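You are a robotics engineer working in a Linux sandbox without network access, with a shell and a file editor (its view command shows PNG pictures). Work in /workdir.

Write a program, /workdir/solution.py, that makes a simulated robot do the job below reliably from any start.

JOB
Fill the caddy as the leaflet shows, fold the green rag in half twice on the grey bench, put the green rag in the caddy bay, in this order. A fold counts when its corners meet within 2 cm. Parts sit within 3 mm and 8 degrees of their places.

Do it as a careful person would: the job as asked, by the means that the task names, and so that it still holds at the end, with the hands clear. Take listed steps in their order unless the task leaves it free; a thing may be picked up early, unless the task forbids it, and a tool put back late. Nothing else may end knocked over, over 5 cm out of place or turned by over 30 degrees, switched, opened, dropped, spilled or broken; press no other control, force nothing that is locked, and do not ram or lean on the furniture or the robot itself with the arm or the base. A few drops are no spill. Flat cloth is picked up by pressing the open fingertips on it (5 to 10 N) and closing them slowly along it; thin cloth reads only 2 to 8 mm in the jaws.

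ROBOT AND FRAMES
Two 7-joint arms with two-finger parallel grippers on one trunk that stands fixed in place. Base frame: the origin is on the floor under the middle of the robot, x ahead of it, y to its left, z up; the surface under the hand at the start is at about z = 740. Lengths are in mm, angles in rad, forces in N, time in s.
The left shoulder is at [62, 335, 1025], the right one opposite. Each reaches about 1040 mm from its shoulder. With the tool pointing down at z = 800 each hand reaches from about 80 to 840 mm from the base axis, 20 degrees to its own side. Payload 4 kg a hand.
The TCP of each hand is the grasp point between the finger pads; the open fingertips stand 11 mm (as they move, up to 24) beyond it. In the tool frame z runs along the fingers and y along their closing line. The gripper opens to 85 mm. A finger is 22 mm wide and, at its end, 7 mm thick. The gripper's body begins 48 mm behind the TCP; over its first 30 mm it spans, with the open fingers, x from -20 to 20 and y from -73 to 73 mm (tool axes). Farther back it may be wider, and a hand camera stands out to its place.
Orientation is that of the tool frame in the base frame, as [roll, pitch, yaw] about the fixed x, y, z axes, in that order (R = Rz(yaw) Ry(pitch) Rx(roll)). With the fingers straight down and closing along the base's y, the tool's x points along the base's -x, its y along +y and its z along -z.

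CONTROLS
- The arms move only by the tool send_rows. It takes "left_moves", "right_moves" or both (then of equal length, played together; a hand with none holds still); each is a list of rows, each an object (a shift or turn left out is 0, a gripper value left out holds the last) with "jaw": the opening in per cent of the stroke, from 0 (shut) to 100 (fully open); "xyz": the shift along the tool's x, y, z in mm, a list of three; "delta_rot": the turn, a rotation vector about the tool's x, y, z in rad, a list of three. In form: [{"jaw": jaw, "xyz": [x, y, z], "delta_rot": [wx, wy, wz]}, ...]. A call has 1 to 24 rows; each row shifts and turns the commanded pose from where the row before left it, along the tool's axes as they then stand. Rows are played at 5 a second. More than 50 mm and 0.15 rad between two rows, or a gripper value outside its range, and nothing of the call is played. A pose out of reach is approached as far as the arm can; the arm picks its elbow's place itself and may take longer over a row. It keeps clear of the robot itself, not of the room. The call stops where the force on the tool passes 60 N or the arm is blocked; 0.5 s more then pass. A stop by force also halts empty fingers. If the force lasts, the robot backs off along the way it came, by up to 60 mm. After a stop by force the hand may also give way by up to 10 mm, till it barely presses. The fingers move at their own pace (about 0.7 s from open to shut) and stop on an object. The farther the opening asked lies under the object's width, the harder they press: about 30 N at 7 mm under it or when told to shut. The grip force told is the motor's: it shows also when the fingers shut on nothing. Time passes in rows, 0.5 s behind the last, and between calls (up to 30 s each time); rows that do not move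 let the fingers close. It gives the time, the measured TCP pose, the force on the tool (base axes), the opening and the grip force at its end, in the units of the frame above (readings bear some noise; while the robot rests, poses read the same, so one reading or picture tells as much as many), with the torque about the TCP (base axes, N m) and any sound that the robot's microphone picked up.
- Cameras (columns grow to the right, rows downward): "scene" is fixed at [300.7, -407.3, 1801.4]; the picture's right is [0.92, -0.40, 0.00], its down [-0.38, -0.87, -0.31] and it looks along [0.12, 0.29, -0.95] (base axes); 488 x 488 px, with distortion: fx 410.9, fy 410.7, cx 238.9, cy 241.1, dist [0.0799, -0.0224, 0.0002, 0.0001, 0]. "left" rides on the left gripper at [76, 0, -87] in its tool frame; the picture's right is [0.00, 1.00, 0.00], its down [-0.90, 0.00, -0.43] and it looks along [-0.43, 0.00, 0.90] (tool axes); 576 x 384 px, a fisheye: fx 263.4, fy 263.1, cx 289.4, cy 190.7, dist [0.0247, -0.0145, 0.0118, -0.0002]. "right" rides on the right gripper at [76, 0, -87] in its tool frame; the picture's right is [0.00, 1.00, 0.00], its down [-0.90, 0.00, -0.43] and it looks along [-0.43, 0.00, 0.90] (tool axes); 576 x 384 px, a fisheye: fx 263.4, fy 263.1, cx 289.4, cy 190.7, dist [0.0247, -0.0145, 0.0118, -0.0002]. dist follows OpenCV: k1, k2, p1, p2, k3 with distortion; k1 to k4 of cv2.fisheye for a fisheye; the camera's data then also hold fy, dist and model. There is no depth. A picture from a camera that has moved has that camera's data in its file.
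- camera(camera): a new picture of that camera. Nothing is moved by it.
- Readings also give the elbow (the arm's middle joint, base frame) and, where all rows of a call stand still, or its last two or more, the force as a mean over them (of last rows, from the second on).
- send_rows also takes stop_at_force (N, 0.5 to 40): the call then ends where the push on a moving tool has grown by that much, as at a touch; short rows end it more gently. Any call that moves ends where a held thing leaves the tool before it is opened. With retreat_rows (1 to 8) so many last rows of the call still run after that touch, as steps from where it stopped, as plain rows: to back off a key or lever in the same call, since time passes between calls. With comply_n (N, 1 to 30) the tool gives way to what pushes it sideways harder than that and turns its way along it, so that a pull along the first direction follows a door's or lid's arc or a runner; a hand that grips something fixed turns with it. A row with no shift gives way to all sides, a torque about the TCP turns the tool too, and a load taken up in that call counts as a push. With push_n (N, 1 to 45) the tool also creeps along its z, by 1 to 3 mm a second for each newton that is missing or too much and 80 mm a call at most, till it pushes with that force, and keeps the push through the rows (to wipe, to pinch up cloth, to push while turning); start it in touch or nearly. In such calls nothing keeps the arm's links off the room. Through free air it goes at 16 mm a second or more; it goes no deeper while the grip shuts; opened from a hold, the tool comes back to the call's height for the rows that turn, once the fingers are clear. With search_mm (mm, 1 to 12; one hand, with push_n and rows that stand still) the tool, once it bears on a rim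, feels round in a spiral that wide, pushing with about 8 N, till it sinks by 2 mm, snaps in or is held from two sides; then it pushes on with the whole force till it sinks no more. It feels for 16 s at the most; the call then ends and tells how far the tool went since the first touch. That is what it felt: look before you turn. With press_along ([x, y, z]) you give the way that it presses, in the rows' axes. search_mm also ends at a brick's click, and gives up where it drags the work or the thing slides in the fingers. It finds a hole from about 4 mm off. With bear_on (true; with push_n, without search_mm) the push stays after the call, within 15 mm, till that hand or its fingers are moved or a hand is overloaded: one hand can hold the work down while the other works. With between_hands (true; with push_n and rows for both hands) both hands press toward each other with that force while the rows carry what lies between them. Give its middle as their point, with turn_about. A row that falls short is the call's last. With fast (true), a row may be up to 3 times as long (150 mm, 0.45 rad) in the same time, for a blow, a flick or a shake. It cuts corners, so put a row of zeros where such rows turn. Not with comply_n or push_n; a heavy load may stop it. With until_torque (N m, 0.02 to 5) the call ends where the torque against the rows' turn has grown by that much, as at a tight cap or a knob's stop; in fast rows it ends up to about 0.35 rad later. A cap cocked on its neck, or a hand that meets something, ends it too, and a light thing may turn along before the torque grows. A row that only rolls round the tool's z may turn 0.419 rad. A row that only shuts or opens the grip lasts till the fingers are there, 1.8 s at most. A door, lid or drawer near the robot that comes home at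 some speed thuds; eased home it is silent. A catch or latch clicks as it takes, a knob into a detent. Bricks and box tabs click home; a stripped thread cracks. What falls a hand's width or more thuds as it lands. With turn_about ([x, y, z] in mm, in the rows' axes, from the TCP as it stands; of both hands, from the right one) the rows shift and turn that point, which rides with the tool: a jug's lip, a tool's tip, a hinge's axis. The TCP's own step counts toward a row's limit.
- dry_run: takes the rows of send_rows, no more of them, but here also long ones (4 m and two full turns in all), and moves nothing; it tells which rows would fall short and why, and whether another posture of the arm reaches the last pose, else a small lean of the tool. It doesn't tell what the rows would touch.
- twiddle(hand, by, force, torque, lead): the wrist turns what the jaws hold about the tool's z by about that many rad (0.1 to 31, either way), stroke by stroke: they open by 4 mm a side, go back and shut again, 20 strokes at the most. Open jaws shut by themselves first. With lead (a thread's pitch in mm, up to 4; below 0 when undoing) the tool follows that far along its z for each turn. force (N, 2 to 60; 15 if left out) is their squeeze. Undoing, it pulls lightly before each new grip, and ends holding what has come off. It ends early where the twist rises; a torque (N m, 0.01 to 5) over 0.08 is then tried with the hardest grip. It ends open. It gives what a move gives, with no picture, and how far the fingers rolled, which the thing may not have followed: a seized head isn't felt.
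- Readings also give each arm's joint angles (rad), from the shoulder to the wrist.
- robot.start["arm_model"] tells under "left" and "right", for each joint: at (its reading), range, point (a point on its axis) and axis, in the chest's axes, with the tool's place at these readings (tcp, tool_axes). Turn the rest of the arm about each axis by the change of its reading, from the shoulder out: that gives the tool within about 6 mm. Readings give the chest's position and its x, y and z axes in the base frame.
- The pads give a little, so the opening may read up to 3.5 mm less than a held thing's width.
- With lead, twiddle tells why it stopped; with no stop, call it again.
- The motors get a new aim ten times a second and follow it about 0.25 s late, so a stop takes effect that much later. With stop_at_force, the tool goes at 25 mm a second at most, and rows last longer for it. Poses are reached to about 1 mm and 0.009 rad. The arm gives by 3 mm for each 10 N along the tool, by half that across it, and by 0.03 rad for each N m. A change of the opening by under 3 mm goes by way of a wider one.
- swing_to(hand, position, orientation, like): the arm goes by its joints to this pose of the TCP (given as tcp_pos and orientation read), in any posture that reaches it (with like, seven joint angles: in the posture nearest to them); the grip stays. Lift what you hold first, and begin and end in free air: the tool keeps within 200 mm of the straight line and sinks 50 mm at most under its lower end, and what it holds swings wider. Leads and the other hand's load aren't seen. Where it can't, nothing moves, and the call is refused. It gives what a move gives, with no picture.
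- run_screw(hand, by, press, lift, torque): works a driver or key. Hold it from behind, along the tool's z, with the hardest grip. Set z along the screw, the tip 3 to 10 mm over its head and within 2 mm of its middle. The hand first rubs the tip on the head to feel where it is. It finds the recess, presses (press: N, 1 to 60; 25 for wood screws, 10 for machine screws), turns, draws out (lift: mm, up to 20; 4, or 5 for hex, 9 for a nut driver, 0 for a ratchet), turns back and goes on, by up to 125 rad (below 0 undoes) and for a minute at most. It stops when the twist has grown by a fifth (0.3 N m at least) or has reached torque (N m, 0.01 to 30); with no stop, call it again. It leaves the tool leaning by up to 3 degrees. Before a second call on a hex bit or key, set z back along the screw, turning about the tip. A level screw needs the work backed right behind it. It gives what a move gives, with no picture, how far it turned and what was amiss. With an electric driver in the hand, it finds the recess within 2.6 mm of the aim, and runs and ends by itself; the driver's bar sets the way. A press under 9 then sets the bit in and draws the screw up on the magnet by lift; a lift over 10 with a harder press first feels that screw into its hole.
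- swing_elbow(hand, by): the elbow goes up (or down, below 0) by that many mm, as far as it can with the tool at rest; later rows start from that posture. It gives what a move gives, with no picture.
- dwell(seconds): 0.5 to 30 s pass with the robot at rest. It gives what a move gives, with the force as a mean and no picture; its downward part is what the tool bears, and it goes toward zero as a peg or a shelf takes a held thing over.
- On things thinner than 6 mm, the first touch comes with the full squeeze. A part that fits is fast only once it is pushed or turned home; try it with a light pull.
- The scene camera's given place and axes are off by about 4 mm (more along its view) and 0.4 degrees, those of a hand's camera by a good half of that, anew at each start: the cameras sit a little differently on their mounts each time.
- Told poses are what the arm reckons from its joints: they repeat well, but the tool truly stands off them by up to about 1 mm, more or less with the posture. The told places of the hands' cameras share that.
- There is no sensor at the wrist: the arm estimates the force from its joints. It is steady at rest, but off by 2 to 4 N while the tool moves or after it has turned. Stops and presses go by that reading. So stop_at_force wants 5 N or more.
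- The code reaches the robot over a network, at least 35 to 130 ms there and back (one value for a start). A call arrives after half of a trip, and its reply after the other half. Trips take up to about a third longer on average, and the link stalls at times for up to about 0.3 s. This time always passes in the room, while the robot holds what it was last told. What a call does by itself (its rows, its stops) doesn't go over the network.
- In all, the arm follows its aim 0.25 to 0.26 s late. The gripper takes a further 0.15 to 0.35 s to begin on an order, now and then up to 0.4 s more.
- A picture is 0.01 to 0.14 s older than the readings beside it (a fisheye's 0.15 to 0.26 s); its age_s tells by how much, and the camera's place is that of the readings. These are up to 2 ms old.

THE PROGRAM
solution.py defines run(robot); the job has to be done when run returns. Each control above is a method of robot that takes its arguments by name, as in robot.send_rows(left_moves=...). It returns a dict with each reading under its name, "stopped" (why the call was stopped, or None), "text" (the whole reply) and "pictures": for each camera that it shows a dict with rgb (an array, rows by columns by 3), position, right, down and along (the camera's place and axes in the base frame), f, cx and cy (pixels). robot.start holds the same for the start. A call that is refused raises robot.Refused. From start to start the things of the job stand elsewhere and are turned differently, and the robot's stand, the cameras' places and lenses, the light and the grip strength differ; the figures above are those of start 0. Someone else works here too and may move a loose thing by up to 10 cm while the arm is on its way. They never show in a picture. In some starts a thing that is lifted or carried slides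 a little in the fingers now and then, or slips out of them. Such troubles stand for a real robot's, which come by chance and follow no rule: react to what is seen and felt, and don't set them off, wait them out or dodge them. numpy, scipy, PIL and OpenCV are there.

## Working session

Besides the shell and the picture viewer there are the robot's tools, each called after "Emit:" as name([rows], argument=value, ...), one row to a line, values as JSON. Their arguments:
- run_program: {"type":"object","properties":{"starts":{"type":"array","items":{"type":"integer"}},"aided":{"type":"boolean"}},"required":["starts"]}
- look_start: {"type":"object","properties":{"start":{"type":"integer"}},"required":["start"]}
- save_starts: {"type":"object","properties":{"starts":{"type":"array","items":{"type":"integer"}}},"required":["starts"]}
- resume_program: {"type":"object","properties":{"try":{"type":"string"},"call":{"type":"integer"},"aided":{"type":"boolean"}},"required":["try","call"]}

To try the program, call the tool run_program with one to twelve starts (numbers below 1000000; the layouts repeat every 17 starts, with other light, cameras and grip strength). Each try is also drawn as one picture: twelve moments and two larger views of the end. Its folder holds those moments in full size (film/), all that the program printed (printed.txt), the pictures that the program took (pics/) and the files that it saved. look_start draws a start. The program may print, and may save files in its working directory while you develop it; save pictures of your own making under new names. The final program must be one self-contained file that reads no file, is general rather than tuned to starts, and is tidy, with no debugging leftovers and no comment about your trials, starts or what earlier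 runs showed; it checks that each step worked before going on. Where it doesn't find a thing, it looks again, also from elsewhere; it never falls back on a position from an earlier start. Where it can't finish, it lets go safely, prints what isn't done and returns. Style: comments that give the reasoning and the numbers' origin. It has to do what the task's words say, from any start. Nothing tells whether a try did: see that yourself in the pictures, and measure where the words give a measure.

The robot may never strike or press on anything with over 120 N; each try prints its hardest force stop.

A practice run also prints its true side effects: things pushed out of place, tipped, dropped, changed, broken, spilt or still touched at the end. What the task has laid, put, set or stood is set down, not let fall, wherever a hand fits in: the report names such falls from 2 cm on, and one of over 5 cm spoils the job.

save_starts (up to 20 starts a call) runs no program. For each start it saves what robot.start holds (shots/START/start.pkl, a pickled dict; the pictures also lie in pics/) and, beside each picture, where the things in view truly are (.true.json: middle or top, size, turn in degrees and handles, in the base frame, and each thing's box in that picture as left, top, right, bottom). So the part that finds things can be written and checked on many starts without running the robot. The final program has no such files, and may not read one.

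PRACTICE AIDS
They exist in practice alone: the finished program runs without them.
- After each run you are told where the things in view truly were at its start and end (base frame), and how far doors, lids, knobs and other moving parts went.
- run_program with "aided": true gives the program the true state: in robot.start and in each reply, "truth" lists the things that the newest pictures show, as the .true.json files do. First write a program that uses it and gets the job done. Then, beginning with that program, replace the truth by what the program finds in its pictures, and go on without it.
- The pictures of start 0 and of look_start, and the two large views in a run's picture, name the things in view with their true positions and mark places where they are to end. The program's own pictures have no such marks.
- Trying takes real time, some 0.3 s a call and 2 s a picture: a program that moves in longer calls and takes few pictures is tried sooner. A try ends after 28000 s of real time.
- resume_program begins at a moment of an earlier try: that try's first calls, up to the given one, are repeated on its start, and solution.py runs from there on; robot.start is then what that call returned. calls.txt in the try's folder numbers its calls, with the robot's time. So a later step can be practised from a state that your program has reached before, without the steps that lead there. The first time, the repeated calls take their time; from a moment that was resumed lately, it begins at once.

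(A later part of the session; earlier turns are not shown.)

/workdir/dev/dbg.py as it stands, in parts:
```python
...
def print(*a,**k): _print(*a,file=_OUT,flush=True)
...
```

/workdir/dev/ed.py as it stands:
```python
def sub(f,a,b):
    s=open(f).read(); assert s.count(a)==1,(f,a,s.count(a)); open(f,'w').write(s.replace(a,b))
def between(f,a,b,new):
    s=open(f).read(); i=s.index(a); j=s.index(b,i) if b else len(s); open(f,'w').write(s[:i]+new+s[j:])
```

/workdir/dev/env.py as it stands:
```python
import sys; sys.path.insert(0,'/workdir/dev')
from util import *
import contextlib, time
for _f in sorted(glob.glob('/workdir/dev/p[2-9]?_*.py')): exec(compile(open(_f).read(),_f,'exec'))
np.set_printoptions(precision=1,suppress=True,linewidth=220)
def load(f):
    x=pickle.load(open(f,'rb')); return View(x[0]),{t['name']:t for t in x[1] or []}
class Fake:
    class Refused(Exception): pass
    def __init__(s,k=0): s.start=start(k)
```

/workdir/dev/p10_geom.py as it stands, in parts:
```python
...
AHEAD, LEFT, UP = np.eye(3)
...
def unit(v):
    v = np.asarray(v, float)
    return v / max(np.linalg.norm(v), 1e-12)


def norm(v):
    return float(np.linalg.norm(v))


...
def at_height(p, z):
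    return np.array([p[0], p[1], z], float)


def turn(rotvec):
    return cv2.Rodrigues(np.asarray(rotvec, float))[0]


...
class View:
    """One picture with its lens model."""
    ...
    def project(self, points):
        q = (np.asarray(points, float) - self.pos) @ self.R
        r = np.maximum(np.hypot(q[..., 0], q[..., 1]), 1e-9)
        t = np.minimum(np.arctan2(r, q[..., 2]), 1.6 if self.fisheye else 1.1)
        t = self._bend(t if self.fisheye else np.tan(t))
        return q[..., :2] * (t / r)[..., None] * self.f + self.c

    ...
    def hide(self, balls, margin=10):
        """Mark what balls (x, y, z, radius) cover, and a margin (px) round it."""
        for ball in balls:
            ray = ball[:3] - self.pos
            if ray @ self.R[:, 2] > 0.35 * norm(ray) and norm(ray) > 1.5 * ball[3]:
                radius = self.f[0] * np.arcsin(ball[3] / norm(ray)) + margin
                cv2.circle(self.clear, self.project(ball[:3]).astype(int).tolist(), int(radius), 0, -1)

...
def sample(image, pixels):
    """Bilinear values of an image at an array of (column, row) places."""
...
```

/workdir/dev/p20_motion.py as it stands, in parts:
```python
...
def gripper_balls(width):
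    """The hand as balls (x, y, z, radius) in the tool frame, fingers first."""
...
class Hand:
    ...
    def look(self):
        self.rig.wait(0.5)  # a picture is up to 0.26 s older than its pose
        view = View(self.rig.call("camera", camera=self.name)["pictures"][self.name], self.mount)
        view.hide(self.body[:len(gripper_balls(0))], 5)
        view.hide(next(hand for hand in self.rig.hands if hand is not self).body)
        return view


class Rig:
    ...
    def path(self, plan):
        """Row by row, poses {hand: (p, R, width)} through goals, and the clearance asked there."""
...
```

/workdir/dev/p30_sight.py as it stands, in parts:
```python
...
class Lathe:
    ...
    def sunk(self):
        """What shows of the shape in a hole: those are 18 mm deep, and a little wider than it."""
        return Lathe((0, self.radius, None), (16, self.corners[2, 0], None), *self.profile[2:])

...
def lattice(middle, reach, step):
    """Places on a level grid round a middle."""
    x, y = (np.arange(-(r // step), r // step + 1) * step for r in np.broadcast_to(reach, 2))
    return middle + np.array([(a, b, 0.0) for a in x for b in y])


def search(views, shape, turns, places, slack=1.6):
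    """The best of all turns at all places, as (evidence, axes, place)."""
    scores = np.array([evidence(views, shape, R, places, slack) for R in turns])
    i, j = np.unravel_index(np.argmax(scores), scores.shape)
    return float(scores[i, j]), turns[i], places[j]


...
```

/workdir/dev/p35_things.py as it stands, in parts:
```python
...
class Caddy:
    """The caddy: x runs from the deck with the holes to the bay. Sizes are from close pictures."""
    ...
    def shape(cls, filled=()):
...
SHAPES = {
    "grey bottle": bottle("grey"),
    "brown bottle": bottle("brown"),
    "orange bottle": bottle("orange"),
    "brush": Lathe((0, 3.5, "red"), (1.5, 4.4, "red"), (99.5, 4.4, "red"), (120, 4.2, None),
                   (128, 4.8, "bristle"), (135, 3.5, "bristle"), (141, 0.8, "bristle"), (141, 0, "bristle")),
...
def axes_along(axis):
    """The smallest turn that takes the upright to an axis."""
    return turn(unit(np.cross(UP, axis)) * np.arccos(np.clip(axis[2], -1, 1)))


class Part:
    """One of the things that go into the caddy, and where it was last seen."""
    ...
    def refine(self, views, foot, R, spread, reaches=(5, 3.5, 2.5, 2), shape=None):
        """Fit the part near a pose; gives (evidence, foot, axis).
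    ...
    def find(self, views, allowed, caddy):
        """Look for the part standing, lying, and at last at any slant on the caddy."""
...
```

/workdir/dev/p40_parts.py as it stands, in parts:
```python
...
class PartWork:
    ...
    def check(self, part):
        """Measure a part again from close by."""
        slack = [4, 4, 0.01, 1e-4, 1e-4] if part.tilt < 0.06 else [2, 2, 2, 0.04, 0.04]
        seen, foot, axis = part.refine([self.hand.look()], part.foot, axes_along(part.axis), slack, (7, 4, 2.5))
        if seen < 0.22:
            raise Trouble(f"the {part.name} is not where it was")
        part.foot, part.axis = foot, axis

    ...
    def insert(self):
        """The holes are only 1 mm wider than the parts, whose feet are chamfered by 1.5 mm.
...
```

```bash
cd /workdir/tmp; export OMP_NUM_THREADS=1; cat vv.py; cat ../dev/p30_sight.py
```

```text
import sys; sys.path.insert(0,'/workdir/dev')
from env import *
ims=[]
for a in sys.argv[2:]:
    run,ks=a.split(':')
    for k in ks.split(','):
        f=glob.glob(f'/workdir/runs/{run}/v{int(k):03d}_*.pkl')[0]
        v,t=load(f); im=cv2.resize(v.rgb,None,fx=.66,fy=.66,interpolation=cv2.INTER_AREA)
        ims.append(label(im.copy(),run[4:]+' '+os.path.basename(f)))
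save(grid(ims,int(sys.argv[1])))


# ------------------------------------------------------ finding rigid things

# Each paint's tone (see View.tone) and how far light and shade spread it.
PAINTS = {
    "white": ([0.04, -0.03, 0.42], [0.06, 0.07, 0.22]),
    "label": ([0.07, -0.06, 0.15], [0.07, 0.08, 0.24]),
    "grey": ([0.0, -0.01, -0.45], [0.035, 0.055, 0.22]),
    "brown": ([0.26, -0.18, -0.82], [0.08, 0.1, 0.2]),
    "orange": ([0.5, -0.44, -0.38], [0.11, 0.17, 0.25]),
    "yellow": ([0.21, -0.7, -0.43], [0.07, 0.2, 0.3]),
    "black": ([0.05, -0.04, -0.87], [0.05, 0.1, 0.22]),
    "red": ([0.7, -0.29, -0.6], [0.15, 0.12, 0.25]),
    "bristle": ([0.27, -0.38, -0.55], [0.07, 0.11, 0.22]),
    "hollow": ([0.05, -0.09, -0.62], [0.04, 0.1, 0.28]),
    "wood": ([0.15, -0.22, 0.08], [0.04, 0.07, 0.2]),
    "print": ([0.2, -0.41, -0.46], [0.05, 0.09, 0.2]),
    "bore": ([0.19, -0.32, -0.85], [0.05, 0.13, 0.3]),
}
PAINT = {name: i for i, name in enumerate(PAINTS)}


def unlikeness(view):
    """For each paint, how many spreads each pixel is from it; NaN where nothing shows."""
    maps = np.array([np.linalg.norm((view.tone - np.float32(tone)) / np.float32(spread), axis=2)
                     for tone, spread in PAINTS.values()])
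    maps[:, view.clear == 0] = np.nan
    maps[:, [0, -1]] = maps[:, :, [0, -1]] = np.nan
    return maps


def marks(points, tangents, inward, paint):
    """Rows that describe edge points: place, the edge's way, the way into the paint, the paint."""
    rows = np.empty((len(points), 10))
    rows[:, :3], rows[:, 3:6], rows[:, 6:9], rows[:, 9] = points, tangents, inward, paint
    return rows


def spokes(angles):
    return np.column_stack([np.cos(angles), np.sin(angles), 0 * angles])


class Flat:
    """A shape whose edges show alike from all sides: rims and straight borders."""

    def __init__(self):
        self.rows = []

    def border(self, a, b, inward, paint, step=14):
        way = np.subtract(b, a)
        self.rows.append(marks(np.linspace(a, b, int(norm(way) / step) + 2), way, inward, PAINT[paint]))

    def bore(self, middle, radius):
        u = spokes(np.linspace(0, 2 * np.pi, int(radius) + 6, endpoint=False))
        self.rows.append(marks(middle + radius * u, np.cross(UP, u), -u, PAINT["bore"]))

    def edges(self, eye):
        return np.vstack(self.rows)


class Lathe:
    """A round shape, given from its foot up as (height, radius, paint of the face before)."""

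    def __init__(self, *profile):
        self.profile = profile
        self.corners = np.array([(0, 0)] + [(r, h) for h, r, _ in profile], float)
        self.paints = [PAINT.get(paint) for _, _, paint in profile]
        self.radius, self.height = self.corners.max(0)

    def sunk(self):
        """What shows of the shape in a hole: those are 18 mm deep, and a little wider than it."""
        return Lathe((0, self.radius, None), (16, self.corners[2, 0], None), *self.profile[2:])

    def edges(self, eye):
        """The circles between two paints and the outline, as far as they show from an eye."""
        faces = np.diff(self.corners, axis=0)
        pixel = norm(eye - UP * self.height / 2) / 263  # in mm; 263 is the lens's focal length
        rows = [np.empty((0, 10))]
        for k, (r, h) in enumerate(self.corners[1:-1]):
            convex = faces[k, 0] * faces[k + 1, 1] > faces[k, 1] * faces[k + 1, 0]
            count = int(np.clip(1.5 * r / pixel, 8, 28))
            u = spokes(angle_of(eye) + np.linspace(0, 2 * np.pi, count, endpoint=False))
            points = r * u + h * UP
            sight = (eye - points) / np.linalg.norm(eye - points, axis=1)[:, None]
            shown = [(dh * (sight * u).sum(1) - dr * sight[:, 2]) / pixel for dr, dh in faces[k:k + 2]]
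            for own, other in ((0, 1), (1, 0)):
                paint, (dr, dh) = self.paints[k + own], faces[k + own] * (own - other)
                edge = np.where(shown[other] > 0, paint != self.paints[k + other], convex) & (shown[own] > 2)
                if paint is not None:
                    rows.append(marks(points, u[:, [1, 0, 2]] * [-1, 1, 0], dr * u + dh * UP, paint)[edge])
        for (r, h), (dr, dh), paint in zip(self.corners, faces, self.paints):
            grazing = (r + dr / max(dh, 1e-6) * (eye[2] - h)) / max(norm(eye[:2]), 1e-6)
            count = int(min(dh * norm(unit(eye)[:2]) / pixel / 3, 12))
            if paint is not None and abs(grazing) < 1 and count > 0:
                t = (np.arange(count)[:, None] + 0.5) / count
                for u in (heading(angle_of(eye) + way * np.arccos(grazing)) for way in (1, -1)):
                    rows.append(marks((r + t * dr) * u + (h + t * dh) * UP, dr * u + dh * UP, -u, paint))
        return np.vstack(rows)


def trace(view, shape, R, t):
    """A shape's edge points in its own frame, a pixel's step inwards from each, and the paints."""
    points, tangents, inward, paints = np.split(shape.edges((view.pos - t) @ R), [3, 6, 9], axis=1)
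    rays = t + points @ R.T - view.pos
    across = np.cross(tangents @ R.T, rays)
    across *= np.sign((across * (inward @ R.T)).sum(1, keepdims=True))
    size = np.linalg.norm(rays, axis=1) / np.maximum(np.linalg.norm(across, axis=1), 1e-9) / view.f[0]
    return points, across * size[:, None], paints[:, 0].astype(int)


def contrast(view, points, steps, paints):
    """From 0 to 1, how clearly each paint ends at its point; NaN where that does not show."""
    def at(places):
        pixels = np.clip(view.project(places) + 0.5, 0, [view.w - 1, view.h - 1]).astype(int)
        return unlikeness(view)[paints, pixels[..., 1], pixels[..., 0]]

    inner, outer = at(points + steps), at(points - steps)
    return np.clip((outer - inner) / 1.2, 0, 1) * np.clip(3.5 - inner, 0, 1)


def evidence(views, shape, R, places, slack=1.6):
    """From 0 to 1, how well a shape shows at each place, give or take `slack` pixels.

    Every paint has to show, which tells like shapes apart. What is hidden
    counts as weak evidence, so that a sliver in view proves nothing.
    """
    places = np.reshape(places, (-1, 3))
    sums = np.zeros((2, len(PAINTS), len(places)))
    for view in views:
        points, steps, paints = trace(view, shape, R, places.mean(0))
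        values = contrast(view, places[:, None] + points @ R.T, slack * steps, paints)
        for paint in set(paints):
            own = values[:, paints == paint]
            sums[:, paint] += np.nansum(own, axis=1), np.where(np.isnan(own), 0.12, 1).sum(1)
    weights = np.sqrt(sums[1]) + 1e-9
    return np.exp((weights * np.log((sums[0] + 0.3) / (sums[1] + 3))).sum(0) / weights.sum(0))


def sharpness(view, shape, poses, across):
    """For each pose, how sharply the picture changes at a round shape's circles, whatever the colours.

    In the gripper's shadow the paints are not to be trusted. Edges that face `across` are left out.
    """
    R, t = poses[len(poses) // 2]
    points, steps, _ = trace(view, shape, R, t)
    shown = sample(view.clear, view.project(t + points @ R.T)) > 0.99
    keep = shown & (np.abs(steps @ across) < 0.6 * np.linalg.norm(steps, axis=1))
    circle = np.round(3 * points[keep, 2] + np.hypot(*points[keep, :2].T))
    places = np.array([t + points[keep] @ R.T for R, t in poses])
    inner, outer = (sample(view.smooth, view.project(places + way * steps[keep])) for way in (1, -1))
    jump = np.linalg.norm(inner - outer, axis=-1) / ((inner + outer).mean(-1) / 2 + 25)
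    return sum(np.log(0.1 + jump[:, circle == k].mean(1)) for k in set(circle))


def sightings(view, shape, R, t, reach):
    """The edges found within `reach` pixels of a shape's own.

    Gives the shape's points and, in the camera's axes, the planes that they lie in.
    """
    points, steps, paints = trace(view, shape, R, t)
    shifts = np.arange(-reach - 1, reach + 1.1, 0.25)
    lines = (t + points @ R.T)[:, None] + shifts[:, None] * steps[:, None]
    profile = sample(view.smooth, view.project(lines))
    jump = np.linalg.norm(profile[:, 8:] - profile[:, :-8], axis=2)
    right = contrast(view, lines[:, 4:-4], 1.6 * steps[:, None], paints[:, None]) > 0.25
    peak = right[:, 1:-1] & (jump[:, 1:-1] >= np.maximum(jump[:, 2:], jump[:, :-2]))
    best = np.argmax(jump[:, 1:-1] * peak * (1 - 0.5 * (shifts[5:-5] / reach) ** 2), axis=1)
    rays = lines[np.arange(len(best)), best + 5] - view.pos
    planes = steps - rays * ((steps * rays).sum(1) / (rays * rays).sum(1))[:, None]
    planes /= np.linalg.norm(planes, axis=1)[:, None]
    return points[peak.any(1)], planes[peak.any(1)] @ view.R


def fit(views, shape, pose, spread, reaches=(4, 2.5, 2)):
    """The numbers x for which `pose(x)`, axes and place, lays a shape onto its edges.

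    They start at zero and are expected within `spread`. `pose` may also remount the views.
    """
    def misses(x):
        R, t = pose(x)
        rays = [(t + points @ R.T - view.pos) @ view.R for view, (points, _) in zip(views, found)]
        return np.concatenate([263 * (ray * planes).sum(1) / np.linalg.norm(ray, axis=1)
                               for ray, (_, planes) in zip(rays, found)] + [x / spread])

    x = np.zeros(len(spread))
    for reach in reaches:
        found = [sightings(view, shape, *pose(x), reach) for view in views]
        x = least_squares(misses, x, loss="cauchy", f_scale=reach / 3, x_scale=spread, max_nfev=20).x
    pose(x)
    return x


def lattice(middle, reach, step):
    """Places on a level grid round a middle."""
    x, y = (np.arange(-(r // step), r // step + 1) * step for r in np.broadcast_to(reach, 2))
    return middle + np.array([(a, b, 0.0) for a in x for b in y])


def search(views, shape, turns, places, slack=1.6):
    """The best of all turns at all places, as (evidence, axes, place)."""
    scores = np.array([evidence(views, shape, R, places, slack) for R in turns])
    i, j = np.unravel_index(np.argmax(scores), scores.shape)
    return float(scores[i, j]), turns[i], places[j]


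def settle(views, shape, R, t):
    """Fit a thing that rests on the bench; gives (evidence, axes, place)."""
    def pose(x):
        return turn(UP * x[2]) @ R, t + [x[0], x[1], 0]

    R, t = pose(fit(views, shape, pose, np.array([10, 10, 0.1])))
    return float(evidence(views, shape, R, t)[0]), R, t


def hunt(views, shape, middle, reach, yaws):
    """Find a large thing that rests on the bench, first roughly and then finely."""
    places = lattice(at_height(middle, BENCH), reach, 12)
    rough = [search(views, shape, [turn(UP * yaw)], places, 4.5) for yaw in yaws]
    fine = [search(views, shape, [turn(UP * a) @ R for a in np.linspace(-0.06, 0.06, 7)],
                   lattice(t, 12, 3), 2)
            for _, R, t in sorted(rough, key=lambda find: -find[0])[:4]]
    return settle(views, shape, *max(fine, key=lambda find: find[0])[1:])


def bench_edge(view, start, way, along):
    """How far from `start` the bench ends: the first step in brightness that runs all `along`."""
    steps = np.arange(450.0)
    pixels = view.project(start + steps[:, None, None] * way + np.linspace(0, 1, 60)[:, None] * along)
    light = sample(view.smooth, pixels).mean(2) + 20
    seen = sample(view.clear, pixels) > 0.99
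    jump = (light[6:] - light[:-6]) * seen[6:] * seen[:-6]
    low, high = np.percentile(jump / light[3:-3], [30, 70], axis=1)
    found = np.maximum(low, -high) > 0.05  # the bench's own stains stay under 0.02
    if not found.any():
        raise Trouble("the bench's edge is not in view")
    first = np.argmax(found)
    return first + 3 + np.argmax(np.abs(np.median(jump[first:first + 10], axis=1)))
```

```bash
cd /workdir/tmp; python vv.py 3 043_start17:37,41 043_start25:37 043_start27:42,35 043_start30:32
```

```text
(no output)
```

View /workdir/tmp/a.png

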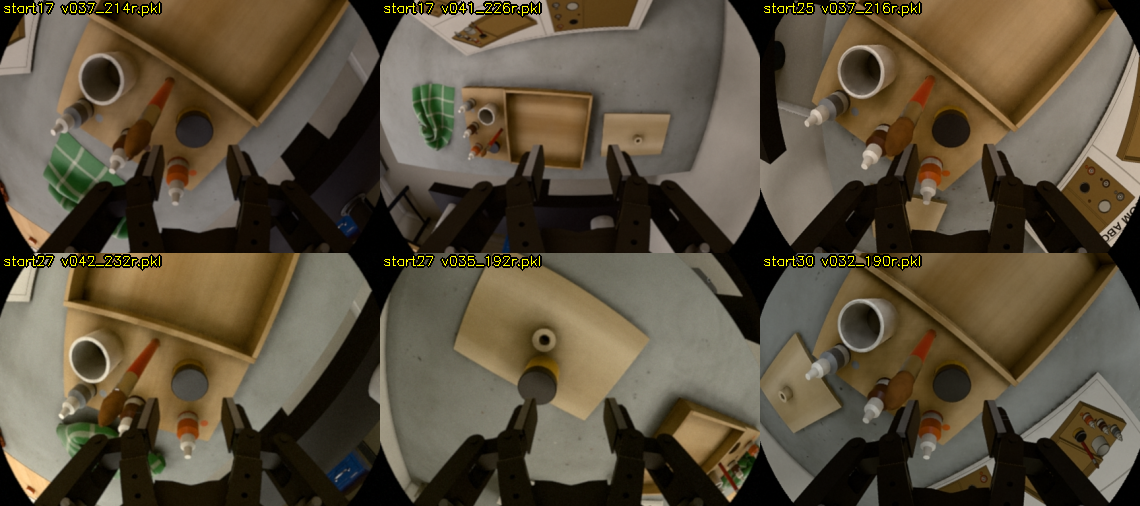

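```bash
cd /workdir/tmp; export OMP_NUM_THREADS=1; cat > j.py <<'E'
import sys; sys.path.insert(0,'/workdir/dev')
from env import *
TN=dict(zip(SHAPES,['grey dropper bottle','brown dropper bottle','orange dropper bottle','red stippling brush','white rinsing cup','yellow pigment jar']))
np.set_printoptions(precision=2)
for run in sorted(glob.glob('/workdir/runs/043_*')):
    for l in open(run+'/out.txt'):
        pass
    for f in sorted(glob.glob(run+'/v*r.pkl'))[12:]:
        pic,tr,rd=pickle.load(open(f,'rb')); v=View(pic,rd['mount']); t={x['name']:x for x in tr or []}.get(TN['jar'])
        if not t or t['tilt']>3: continue
        c=np.array(t['centre']); 
        if norm(v.pos-c)>220: continue
        top=c+20.7*UP; u=unit((v.pos-c)*[1,1,0])
        sh=SHAPES['jar']; sunk=abs(c[2]-767)<1.2
        p=Part('jar'); r=p.refine([v],c-20.7*UP,np.eye(3),[1,1,1,.03,.03],(4,2),sh.sunk() if sunk else sh)
        print(f[19:],sunk,round(norm(v.pos-c)),'lid',sample(v.tone,v.project(top)),'body',sample(v.tone,v.project(c+5*UP+18*u)),'ev %.2f'%r[0],r[1]-c+20.7*UP,'%.2f'%np.arccos(r[2][2]))
E
python j.py
```

```text
tart17/v035_195r.pkl False 173 lid [ 0.06 -0.   -0.95] body [ 0.22 -0.77 -0.46] ev 0.82 [-0.58  0.42  0.91] 0.03
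tart17/v036_205r.pkl False 135 lid [ 0.03  0.06 -0.74] body [ 0.27 -0.99 -0.53] ev 0.53 [-0.7   0.64 -0.11] 0.02
tart17/v037_214r.pkl True 182 lid [ 0.03  0.04 -0.7 ] body [ 0.24 -0.57 -0.8 ] ev 0.33 [ 0.21 -0.04  1.97] 0.01
tart21/v040_227r.pkl False 171 lid [ 0.05  0.04 -0.93] body [ 0.2  -0.66 -0.46] ev 0.81 [0.03 0.47 1.25] 0.03
tart21/v041_236r.pkl False 138 lid [ 0.06 -0.04 -0.84] body [ 0.25 -1.1  -0.49] ev 0.40 [-0.42  0.08  0.12] 0.01
tart21/v042_245r.pkl True 182 lid [ 0.05 -0.02 -0.8 ] body [ 0.23 -0.73 -0.66] ev 0.57 [-3.1   2.88 -2.64] 0.19
tart25/v022_109r.pkl False 174 lid [ 0.06 -0.08 -0.71] body [ 0.2  -0.79 -0.3 ] ev 0.72 [-0.03  0.17  1.32] 0.02
tart25/v023_118r.pkl False 204 lid [ 0.07 -0.06 -0.75] body [ 0.19 -0.72 -0.25] ev 0.70 [-0.08  0.01  1.95] 0.02
tart25/v035_195r.pkl False 169 lid [ 0.06 -0.02 -0.6 ] body [ 0.22 -0.75 -0.48] ev 0.75 [0.01 0.12 0.96] 0.03
tart25/v036_207r.pkl False 136 lid [ 0.07 -0.09 -0.95] body [ 0.25 -1.08 -0.35] ev 0.41 [-0.18  0.31 -0.06] 0.01
tart25/v037_216r.pkl True 180 lid [ 0.07 -0.05 -0.87] body [ 0.22 -0.78 -0.52] ev 0.52 [ 0.47 -1.67  0.53] 0.07
tart27/v021_100r.pkl False 195 lid [ 0.05 -0.04 -0.65] body [ 0.18 -0.56 -0.49] ev 0.68 [-0.66 -0.85  0.09] 0.01
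tart27/v027_144r.pkl False 213 lid [0. 0. 0.] body [0. 0. 0.] ev 0.05 [ 0.  0. -0.] 0.00
tart27/v035_192r.pkl False 175 lid [ 0.04 -0.05 -0.52] body [ 0.21 -0.79 -0.57] ev 0.60 [-0.34 -0.32  0.56] 0.03
tart27/v040_212r.pkl False 174 lid [ 0.04 -0.05 -0.6 ] body [ 0.2  -0.67 -0.66] ev 0.68 [-0.8  -0.23 -0.36] 0.00
tart27/v041_223r.pkl False 140 lid [ 0.01  0.01 -0.49] body [ 0.27 -1.08 -0.59] ev 0.57 [-0.03  0.17 -0.3 ] 0.00
tart27/v042_232r.pkl True 184 lid [ 0.02  0.02 -0.49] body [ 0.23 -0.64 -0.9 ] ev 0.33 [ 1.59 -2.34  3.6 ] 0.01
tart30/v018_76r.pkl False 195 lid [0. 0. 0.] body [0. 0. 0.] ev 0.05 [ 0.  0. -0.] 0.00
tart30/v027_145r.pkl False 194 lid [ 0.02  0.06 -0.69] body [ 0.23 -0.82 -0.46] ev 0.79 [-0.4   0.3   2.54] 0.05
tart30/v030_168r.pkl False 170 lid [ 0.05 -0.09 -0.7 ] body [ 0.21 -0.74 -0.33] ev 0.70 [-1.11  0.19  1.42] 0.02
tart30/v031_181r.pkl False 137 lid [ 0.04 -0.09 -0.71] body [ 0.25 -1.07 -0.38] ev 0.52 [-0.15 -0.64  0.11] 0.03
tart30/v032_190r.pkl True 180 lid [ 0.04 -0.06 -0.65] body [ 0.22 -0.77 -0.56] ev 0.56 [ 0.24 -1.06  0.36] 0.01
```

```bash
cd /workdir/dev; export OMP_NUM_THREADS=1; cat > /workdir/tmp/e.py <<'E'
import sys; sys.path.insert(0,'/workdir/dev')
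from ed import *
f='/workdir/dev/p30_sight.py'
sub(f,'"yellow": ([0.21, -0.7, -0.43], [0.07, 0.2, 0.3])','"yellow": ([0.22, -0.74, -0.48], [0.07, 0.21, 0.3])')
sub(f,'"black": ([0.05, -0.04, -0.87], [0.05, 0.1, 0.22])','"black": ([0.045, -0.03, -0.78], [0.05, 0.1, 0.25])')
f='/workdir/dev/p40_parts.py'
sub(f,'''        seen, foot, axis = part.refine([self.hand.look()], part.foot, axes_along(part.axis), slack, (7, 4, 2.5))
''','''        views = [self.hand.look()]
        seen, foot, axis = max((part.refine(views, part.foot, axes_along(part.axis), slack, reaches)
                                for reaches in ((7, 4, 2.5), (3, 2.5))), key=lambda find: find[0])
''')
E
python /workdir/tmp/e.py; cd ../tmp; cat > j.py <<'E'
import sys; sys.path.insert(0,'/workdir/dev')
from env import *
TN=dict(zip(SHAPES,['grey dropper bottle','brown dropper bottle','orange dropper bottle','red stippling brush','white rinsing cup','yellow pigment jar']))
np.set_printoptions(precision=2); res={}
for run in sorted(glob.glob('/workdir/runs/04[23]_*')):
    for f in sorted(glob.glob(run+'/v*r.pkl'))[12:]:
        pic,tr,rd=pickle.load(open(f,'rb')); v=View(pic,rd['mount']); tr={x['name']:x for x in tr or []}; c=tr.get('paint caddy')
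        if not c: continue
        cad=Caddy(turn(UP*np.radians(c['yaw'])),at_height(c['centre'],740)); R=Rotation.from_euler('xyz',rd['right_orientation']).as_matrix()
        b=gripper_balls(rd['right_gripper_width']); b[:,:3]=rd['right_tcp_pos']+b[:,:3]@R.T; v.hide(b,5)
        for n in SHAPES:
            seat=cad.seat(n); t=tr.get(TN[n]); p=Part(n); d=norm(seat-np.array(rd['right_tcp_pos']))
            if norm((seat-rd['right_tcp_pos'])[:2])>20: continue
            pos=t is not None and norm(np.array(t['centre'])-seat-UP*p.shape.height/2)<3
            s=search([v],p.shape.sunk(),[np.eye(3)],np.vstack([lattice(seat+z*UP,2,1) for z in(-1.5,0,1.5)]),2)[0]
            res.setdefault((n,pos),[]).append(round(s,2))
for k in sorted(res): print(k,sorted(res[k]))
E
python j.py
```

```text
('brown bottle', False) [0.12, 0.13, 0.13, 0.13, 0.15, 0.18, 0.23]
('brown bottle', True) [0.53, 0.67, 0.67, 0.7, 0.72, 0.72, 0.81]
('brush', False) [0.3, 0.33, 0.35, 0.35, 0.36, 0.36, 0.37, 0.43, 0.47, 0.49, 0.52]
('brush', True) [0.62, 0.62, 0.62, 0.64, 0.65, 0.65]
('cup', False) [0.09, 0.09, 0.13, 0.15, 0.15, 0.16, 0.16, 0.16, 0.18]
('cup', True) [0.8, 0.84, 0.86, 0.86, 0.86, 0.86, 0.87]
('grey bottle', False) [0.05, 0.07, 0.09, 0.09, 0.1, 0.13, 0.15, 0.17, 0.18, 0.35]
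('grey bottle', True) [0.46, 0.58, 0.59, 0.59, 0.63, 0.63, 0.65]
('jar', False) [0.05, 0.05, 0.05, 0.05, 0.06, 0.07, 0.09]
('jar', True) [0.37, 0.41, 0.54, 0.55, 0.62, 0.65, 0.69]
('orange bottle', False) [0.1, 0.1, 0.11, 0.12, 0.12, 0.14, 0.16]
('orange bottle', True) [0.5, 0.52, 0.57, 0.71, 0.72, 0.73, 0.74]
```

```bash
cd /workdir/dev; cat t_site.py t_stow.py t_rag.py dbg_rag.py arm.py mk.sh util.py | cut -c1-260; sed -n 95,104p ../runs/033_start15/calls.txt | cut -c1-200; sed -n 280,298p p50_rag.py
```

```text
class Site:
    def __init__(s,rig):
        c=T(rig,'paint caddy'); b=T(rig,'grey bench')
        if b is None or c is None:
            rig.look('scene'); rig.left.look(); rig.right.look(); c=T(rig,'paint caddy'); b=T(rig,'grey bench')
        top=b['top'] if b else [725,-120]
        s.front,s.left=top[0]-415,top[1]+620; s.c=c; a=s.yaw=np.radians(c['yaw']); o=at_height(c['centre'],740)
        P=lambda x,y:o+heading(a)*x+heading(a+np.pi/2)*y
        s.bay=P(62,0)+6*UP
        rm=rig.room.solids; rm['bench']=[Box([top[0],top[1],700],[830,1240,40])]
        rm['neighbour']=[Box([s.front+645,s.left+405,700],[800,800,40])]; rm['caddy']=[Box(P(-100,0),[130,210,34],a),Box(P(161,0),[8,210,34],a),Box(P(0,101),[330,8,34],a),Box(P(0,-101),[330,8,34],a)]; rm['bay']=[Box(o,[330,210,6],a)]
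        rm['bottles']=[Rod(P(-138,y),UP,84,13) for y in(-66,0,66)]; rm['brush']=[Rod(P(-57,-6),UP,147,5)]
        l=T(rig,'paint caddy leaflet')
        if l: rm['leaflet']=[Box(at_height(l['centre'],740),l['size'],np.radians(l['yaw']))]
    def caddy_left(s):
        a=np.radians(s.c['yaw']); return s.c['centre'][1]+165*abs(np.sin(a))+105*abs(np.cos(a))
def prep(rig):
    for h,y in ((rig.left,300),(rig.right,-300)):
        h.go(h.tip_at(np.array([450,y,1060.]),0.0))
        q=h.posture(h.p,h.R)
        if np.abs(q-h.q).max()>0.8: note(rig,'swing',h.q); rig.call('swing_to',hand=h.name,position=h.p.tolist(),orientation=h.read('orientation').tolist(),like=q.tolist())
FLAP,THICK,PUSH,BROLL,FLIP=VAR[:5]; TOP={}
def run(robot):
    robot.start.setdefault('arm_model',ARM)
    rig=Rig(robot)
    try:
        site=Site(rig); w=RagWork(rig,site); w._order=np.arange(4)
        hook(RagWork,'take',lambda s,r,*a,**k: note(rig,'taken',spread4(rig),corners(rig).mean(0)))
        w.stow()
    except Trouble as e: note(rig,'TROUBLE',e)
    except Exception: print(_tb.format_exc()[-900:])
_rng=np.random.default_rng()
FIRST_SHIFT=float(_rng.choice([2,4])); SECOND_SHIFT=float(_rng.choice([2,4])); SECOND_IN=float(_rng.choice([0,12])); SECOND_W=float(_rng.choice([48,60])); SECOND_PUSH=9; SECOND_N=20; SECOND_ROLL=0.7
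class Site:
    def __init__(s,rig):
        c=T(rig,'paint caddy'); b=None
        b=T(rig,'grey bench')
        if b is None:
            rig.left.look(); rig.right.look(); b=T(rig,'grey bench')
        top=b['top'] if b else [725,-120]
        s.front,s.left=top[0]-415,top[1]+620; s.c=c; a=np.radians(c['yaw']); o=at_height(c['centre'],740)
        rm=rig.room.solids; rm['bench']=[Box([top[0],top[1],700],[830,1240,40])]; rm['caddy']=[Box(o,[330,210,34],a)]
        P=lambda x,y:o+heading(a)*x+heading(a+np.pi/2)*y
        rm['bottles']=[Rod(P(-138,y),UP,84,13) for y in(-66,0,66)]; rm['brush']=[Rod(P(-57,-6),UP,147,5)]
        l=T(rig,'paint caddy leaflet')
        if l: rm['leaflet']=[Box(at_height(l['centre'],740),l['size'],np.radians(l['yaw']))]
    def caddy_left(s):
        a=np.radians(s.c['yaw']); return s.c['centre'][1]+165*abs(np.sin(a))+105*abs(np.cos(a))
def prep(rig):
    for h,y in ((rig.left,300),(rig.right,-300)):
        h.go(h.tip_at(np.array([450,y,1060.]),0.0))
        q=h.posture(h.p,h.R)
        if np.abs(q-h.q).max()>0.8: note(rig,'swing',h.q); rig.call('swing_to',hand=h.name,position=h.p.tolist(),orientation=h.read('orientation').tolist(),like=q.tolist())
def run(robot):
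    rig=Rig(robot)
    try:
        prep(rig); rig.left.look(); site=Site(rig); w=RagWork(rig,site)
        note(rig,'zone',w.near,w.low,w.high,'VAR',FIRST_SHIFT,SECOND_SHIFT,SECOND_IN,SECOND_W)
        old=w.see
        def see(x,d):
            sheet=old(x,d)
            if rig.readings['clock']>400 and d>400: raise KeyboardInterrupt
            return sheet
        w.see=see
        w.fold_once(w.spread()); w.fold_again(); w.quarter()
    except Trouble as e: note(rig,'TROUBLE',e)
    except KeyboardInterrupt: note(rig,'TIME')
    except Exception: print(_tb.format_exc()[-900:])
def _take(s,r,*holds,**k):
    c=corners(s.rig); out=[]
    for h in holds:
        w=h.hand.width
        d=np.linalg.norm(c-h.hand.tip,axis=1); out.append(f"{h.hand.name[0].upper()} w{w} c{d.argmin()}@{d.min():.0f}")
    if len(holds)==2: out.append(f"d{norm(holds[0].p-holds[1].p):.0f}")
    note(s.rig,'take',*out)
hook(RagWork,'take',_take)
hook(RagWork,'lay_out',lambda s,r,hang,start,**k: note(s.rig,f'laid z{(corners(s.rig)[:,2]-740).astype(int).tolist()} span {norm(s.left.tip-s.right.tip):.0f} open {T(s.rig,"green rag")["lies_open"]}',s.left.width,s.right.width))
hook(RagWork,'draw_out',before=lambda s,*a: note(s.rig,'draw_out'))
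def _half(s,r):
    c=corners(s.rig); o=np.argsort(c[:,1]); out=[]
    top=s.__dict__.get('_near')
    for i,j in (o[:2],o[2:]):
        if top is not None and j in top: i,j=j,i
        out.append((c[i]-c[j])[:2].astype(int).tolist())
    s._order=o
    note(s.rig,'HALF top-bottom',out,'z',(c[:,2]-740).astype(int).tolist(),np.round(r[0].rectangle()[2:],2))
hook(RagWork,'half',_half)
def _once(s,holds):
    ends=[h.p for h in holds]
    c=corners(s.rig); o=np.argsort(c[:,0])[:2]; s._near=list(o); e=unit(ends[1]-ends[0]); n=np.cross(UP,e); n*=np.sign(n[0])
    note(s.rig,'FOLD1 line at',sorted(round(float((ends[np.argmin([norm(p-c[i]) for p in ends])]-c[i])@n),1) for i in o),'z',(c[:,2]-740).astype(int).tolist())
hook(RagWork,'fold_once',before=_once)
hook(RagWork,'rehang',lambda s,r,*a,**k: r is not None and note(s.rig,r))
def _f2(s):
    c=corners(s.rig); o=s._order
    return f"moved-fixed {(c[o[:2]].mean(0)-c[o[2:]].mean(0)).round().astype(int).tolist()} "+spread4(s.rig)
hook(RagWork,'slip_off',lambda s,r,h: note(s.rig,'off',_f2(s)),lambda s,h: note(s.rig,'held',h.width,_f2(s)))
hook(RagWork,'quarter',lambda s,r: note(s.rig,'QUARTER',np.round(r[0].rectangle()[2:],2),_f2(s)))
def _stowed(s,r):
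    t=T(s.rig,'green rag'); note(s.rig,'STOWED',spread4(s.rig),'centre',np.array(t['centre'])-s.site.bay,t.get('size'),t['lies_open'])
hook(RagWork,'stow',_stowed)
ARM={'left': {'at': [0.32934, 0.61488, -0.38083, 0.92276, 0.21572, 1.63625, 2.50909], 'range': [[-3.05433, 3.05433], [-2.19911, 2.19911], [-3.05433, 3.05433], [0.03491, 2.53073], [-3.05433, 3.05433], [-2.04204, 2.04204], [-3.05433, 3.05433]], 'point': [[60.0, 
#!/bin/bash
cd /workdir/dev; cat "$@" > ../solution.py; python3 -c "import ast;ast.parse(open('/workdir/solution.py').read())"
import sys,json,pickle,glob,os
sys.path.insert(0,'/workdir/dev')
from p10_geom import *
from PIL import Image
def loadpic(path):
    path=path.replace('.png','').replace('.json','')
    d=json.load(open(path+'.json')); d['rgb']=np.array(Image.open(path+'.png').convert('RGB')); return d
def start(s): return pickle.load(open(f'/workdir/shots/{s}/start.pkl','rb'))
def truth(s):
    th={}
    for c in ['scene','left','right']:
        for t in json.load(open(f'/workdir/shots/{s}/pics/000_{c}.true.json'))['things']: th[t['name']]=t
    return th
def save(a,name='a'): Image.fromarray(np.clip(a,0,255).astype(np.uint8)).save(f'/workdir/tmp/{name}.png')
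def grid(ims,cols):
    H=max(a.shape[0] for a in ims);W=max(a.shape[1] for a in ims)
    M=np.zeros(((len(ims)+cols-1)//cols*H,cols*W,3),np.uint8)
    for i,a in enumerate(ims):
        if a.ndim==2: a=np.dstack([a]*3)
        M[i//cols*H:i//cols*H+a.shape[0],i%cols*W:i%cols*W+a.shape[1]]=np.clip(a,0,255)
    return M
def label(a,t,pos=(3,12),col=(255,255,0)):
    cv2.putText(a,str(t),pos,0,0.45,(0,0,0),3);cv2.putText(a,str(t),pos,0,0.45,col,1); return a
def plane(v,o,ex,ey,xs,ys):
    X,Y=np.meshgrid(xs,ys); P=np.asarray(o)+X[...,None]*np.asarray(ex)+Y[...,None]*np.asarray(ey)
    return sample(v.rgb,v.project(P))
95 235.6 s send_rows
96 237.8 s send_rows
97 239.4 s dwell
98 242.2 s send_rows
99 243.5 s send_rows
100 245.8 s send_rows
101 252.0 s send_rows
102 255.5 s send_rows
103 256.6 s dwell
104 256.6 s camera
        a, b = (edge.mean(0) + x * e for x in (low, high))
        hem = self.hem(a, b) > 0.45
        ends = []
        for corner, out in ((a, -e), (b, e)):
            p = self.border(corner - 27 * out, -n) - LINE / 2 * n
            if not self.covers([p + 250 * n]).all():  # a deeper flap would not drop open
                return None
            for _ in range(3):
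                p = self.pale_line(p + CELL * n, n, 6)
                if p is None:
                    return None
            # The middle is one border of the third line: the one away from the hem.
            ends.append(self.border(p + 20 * n, out, 10) - n * (20 + (LINE if hem else -LINE) / 2))
        return ends if abs(norm(ends[1] - ends[0]) - (RAG - LINE)) < 14 else None


# -------------------------------------------------------- handling the rag

class Hold:
```

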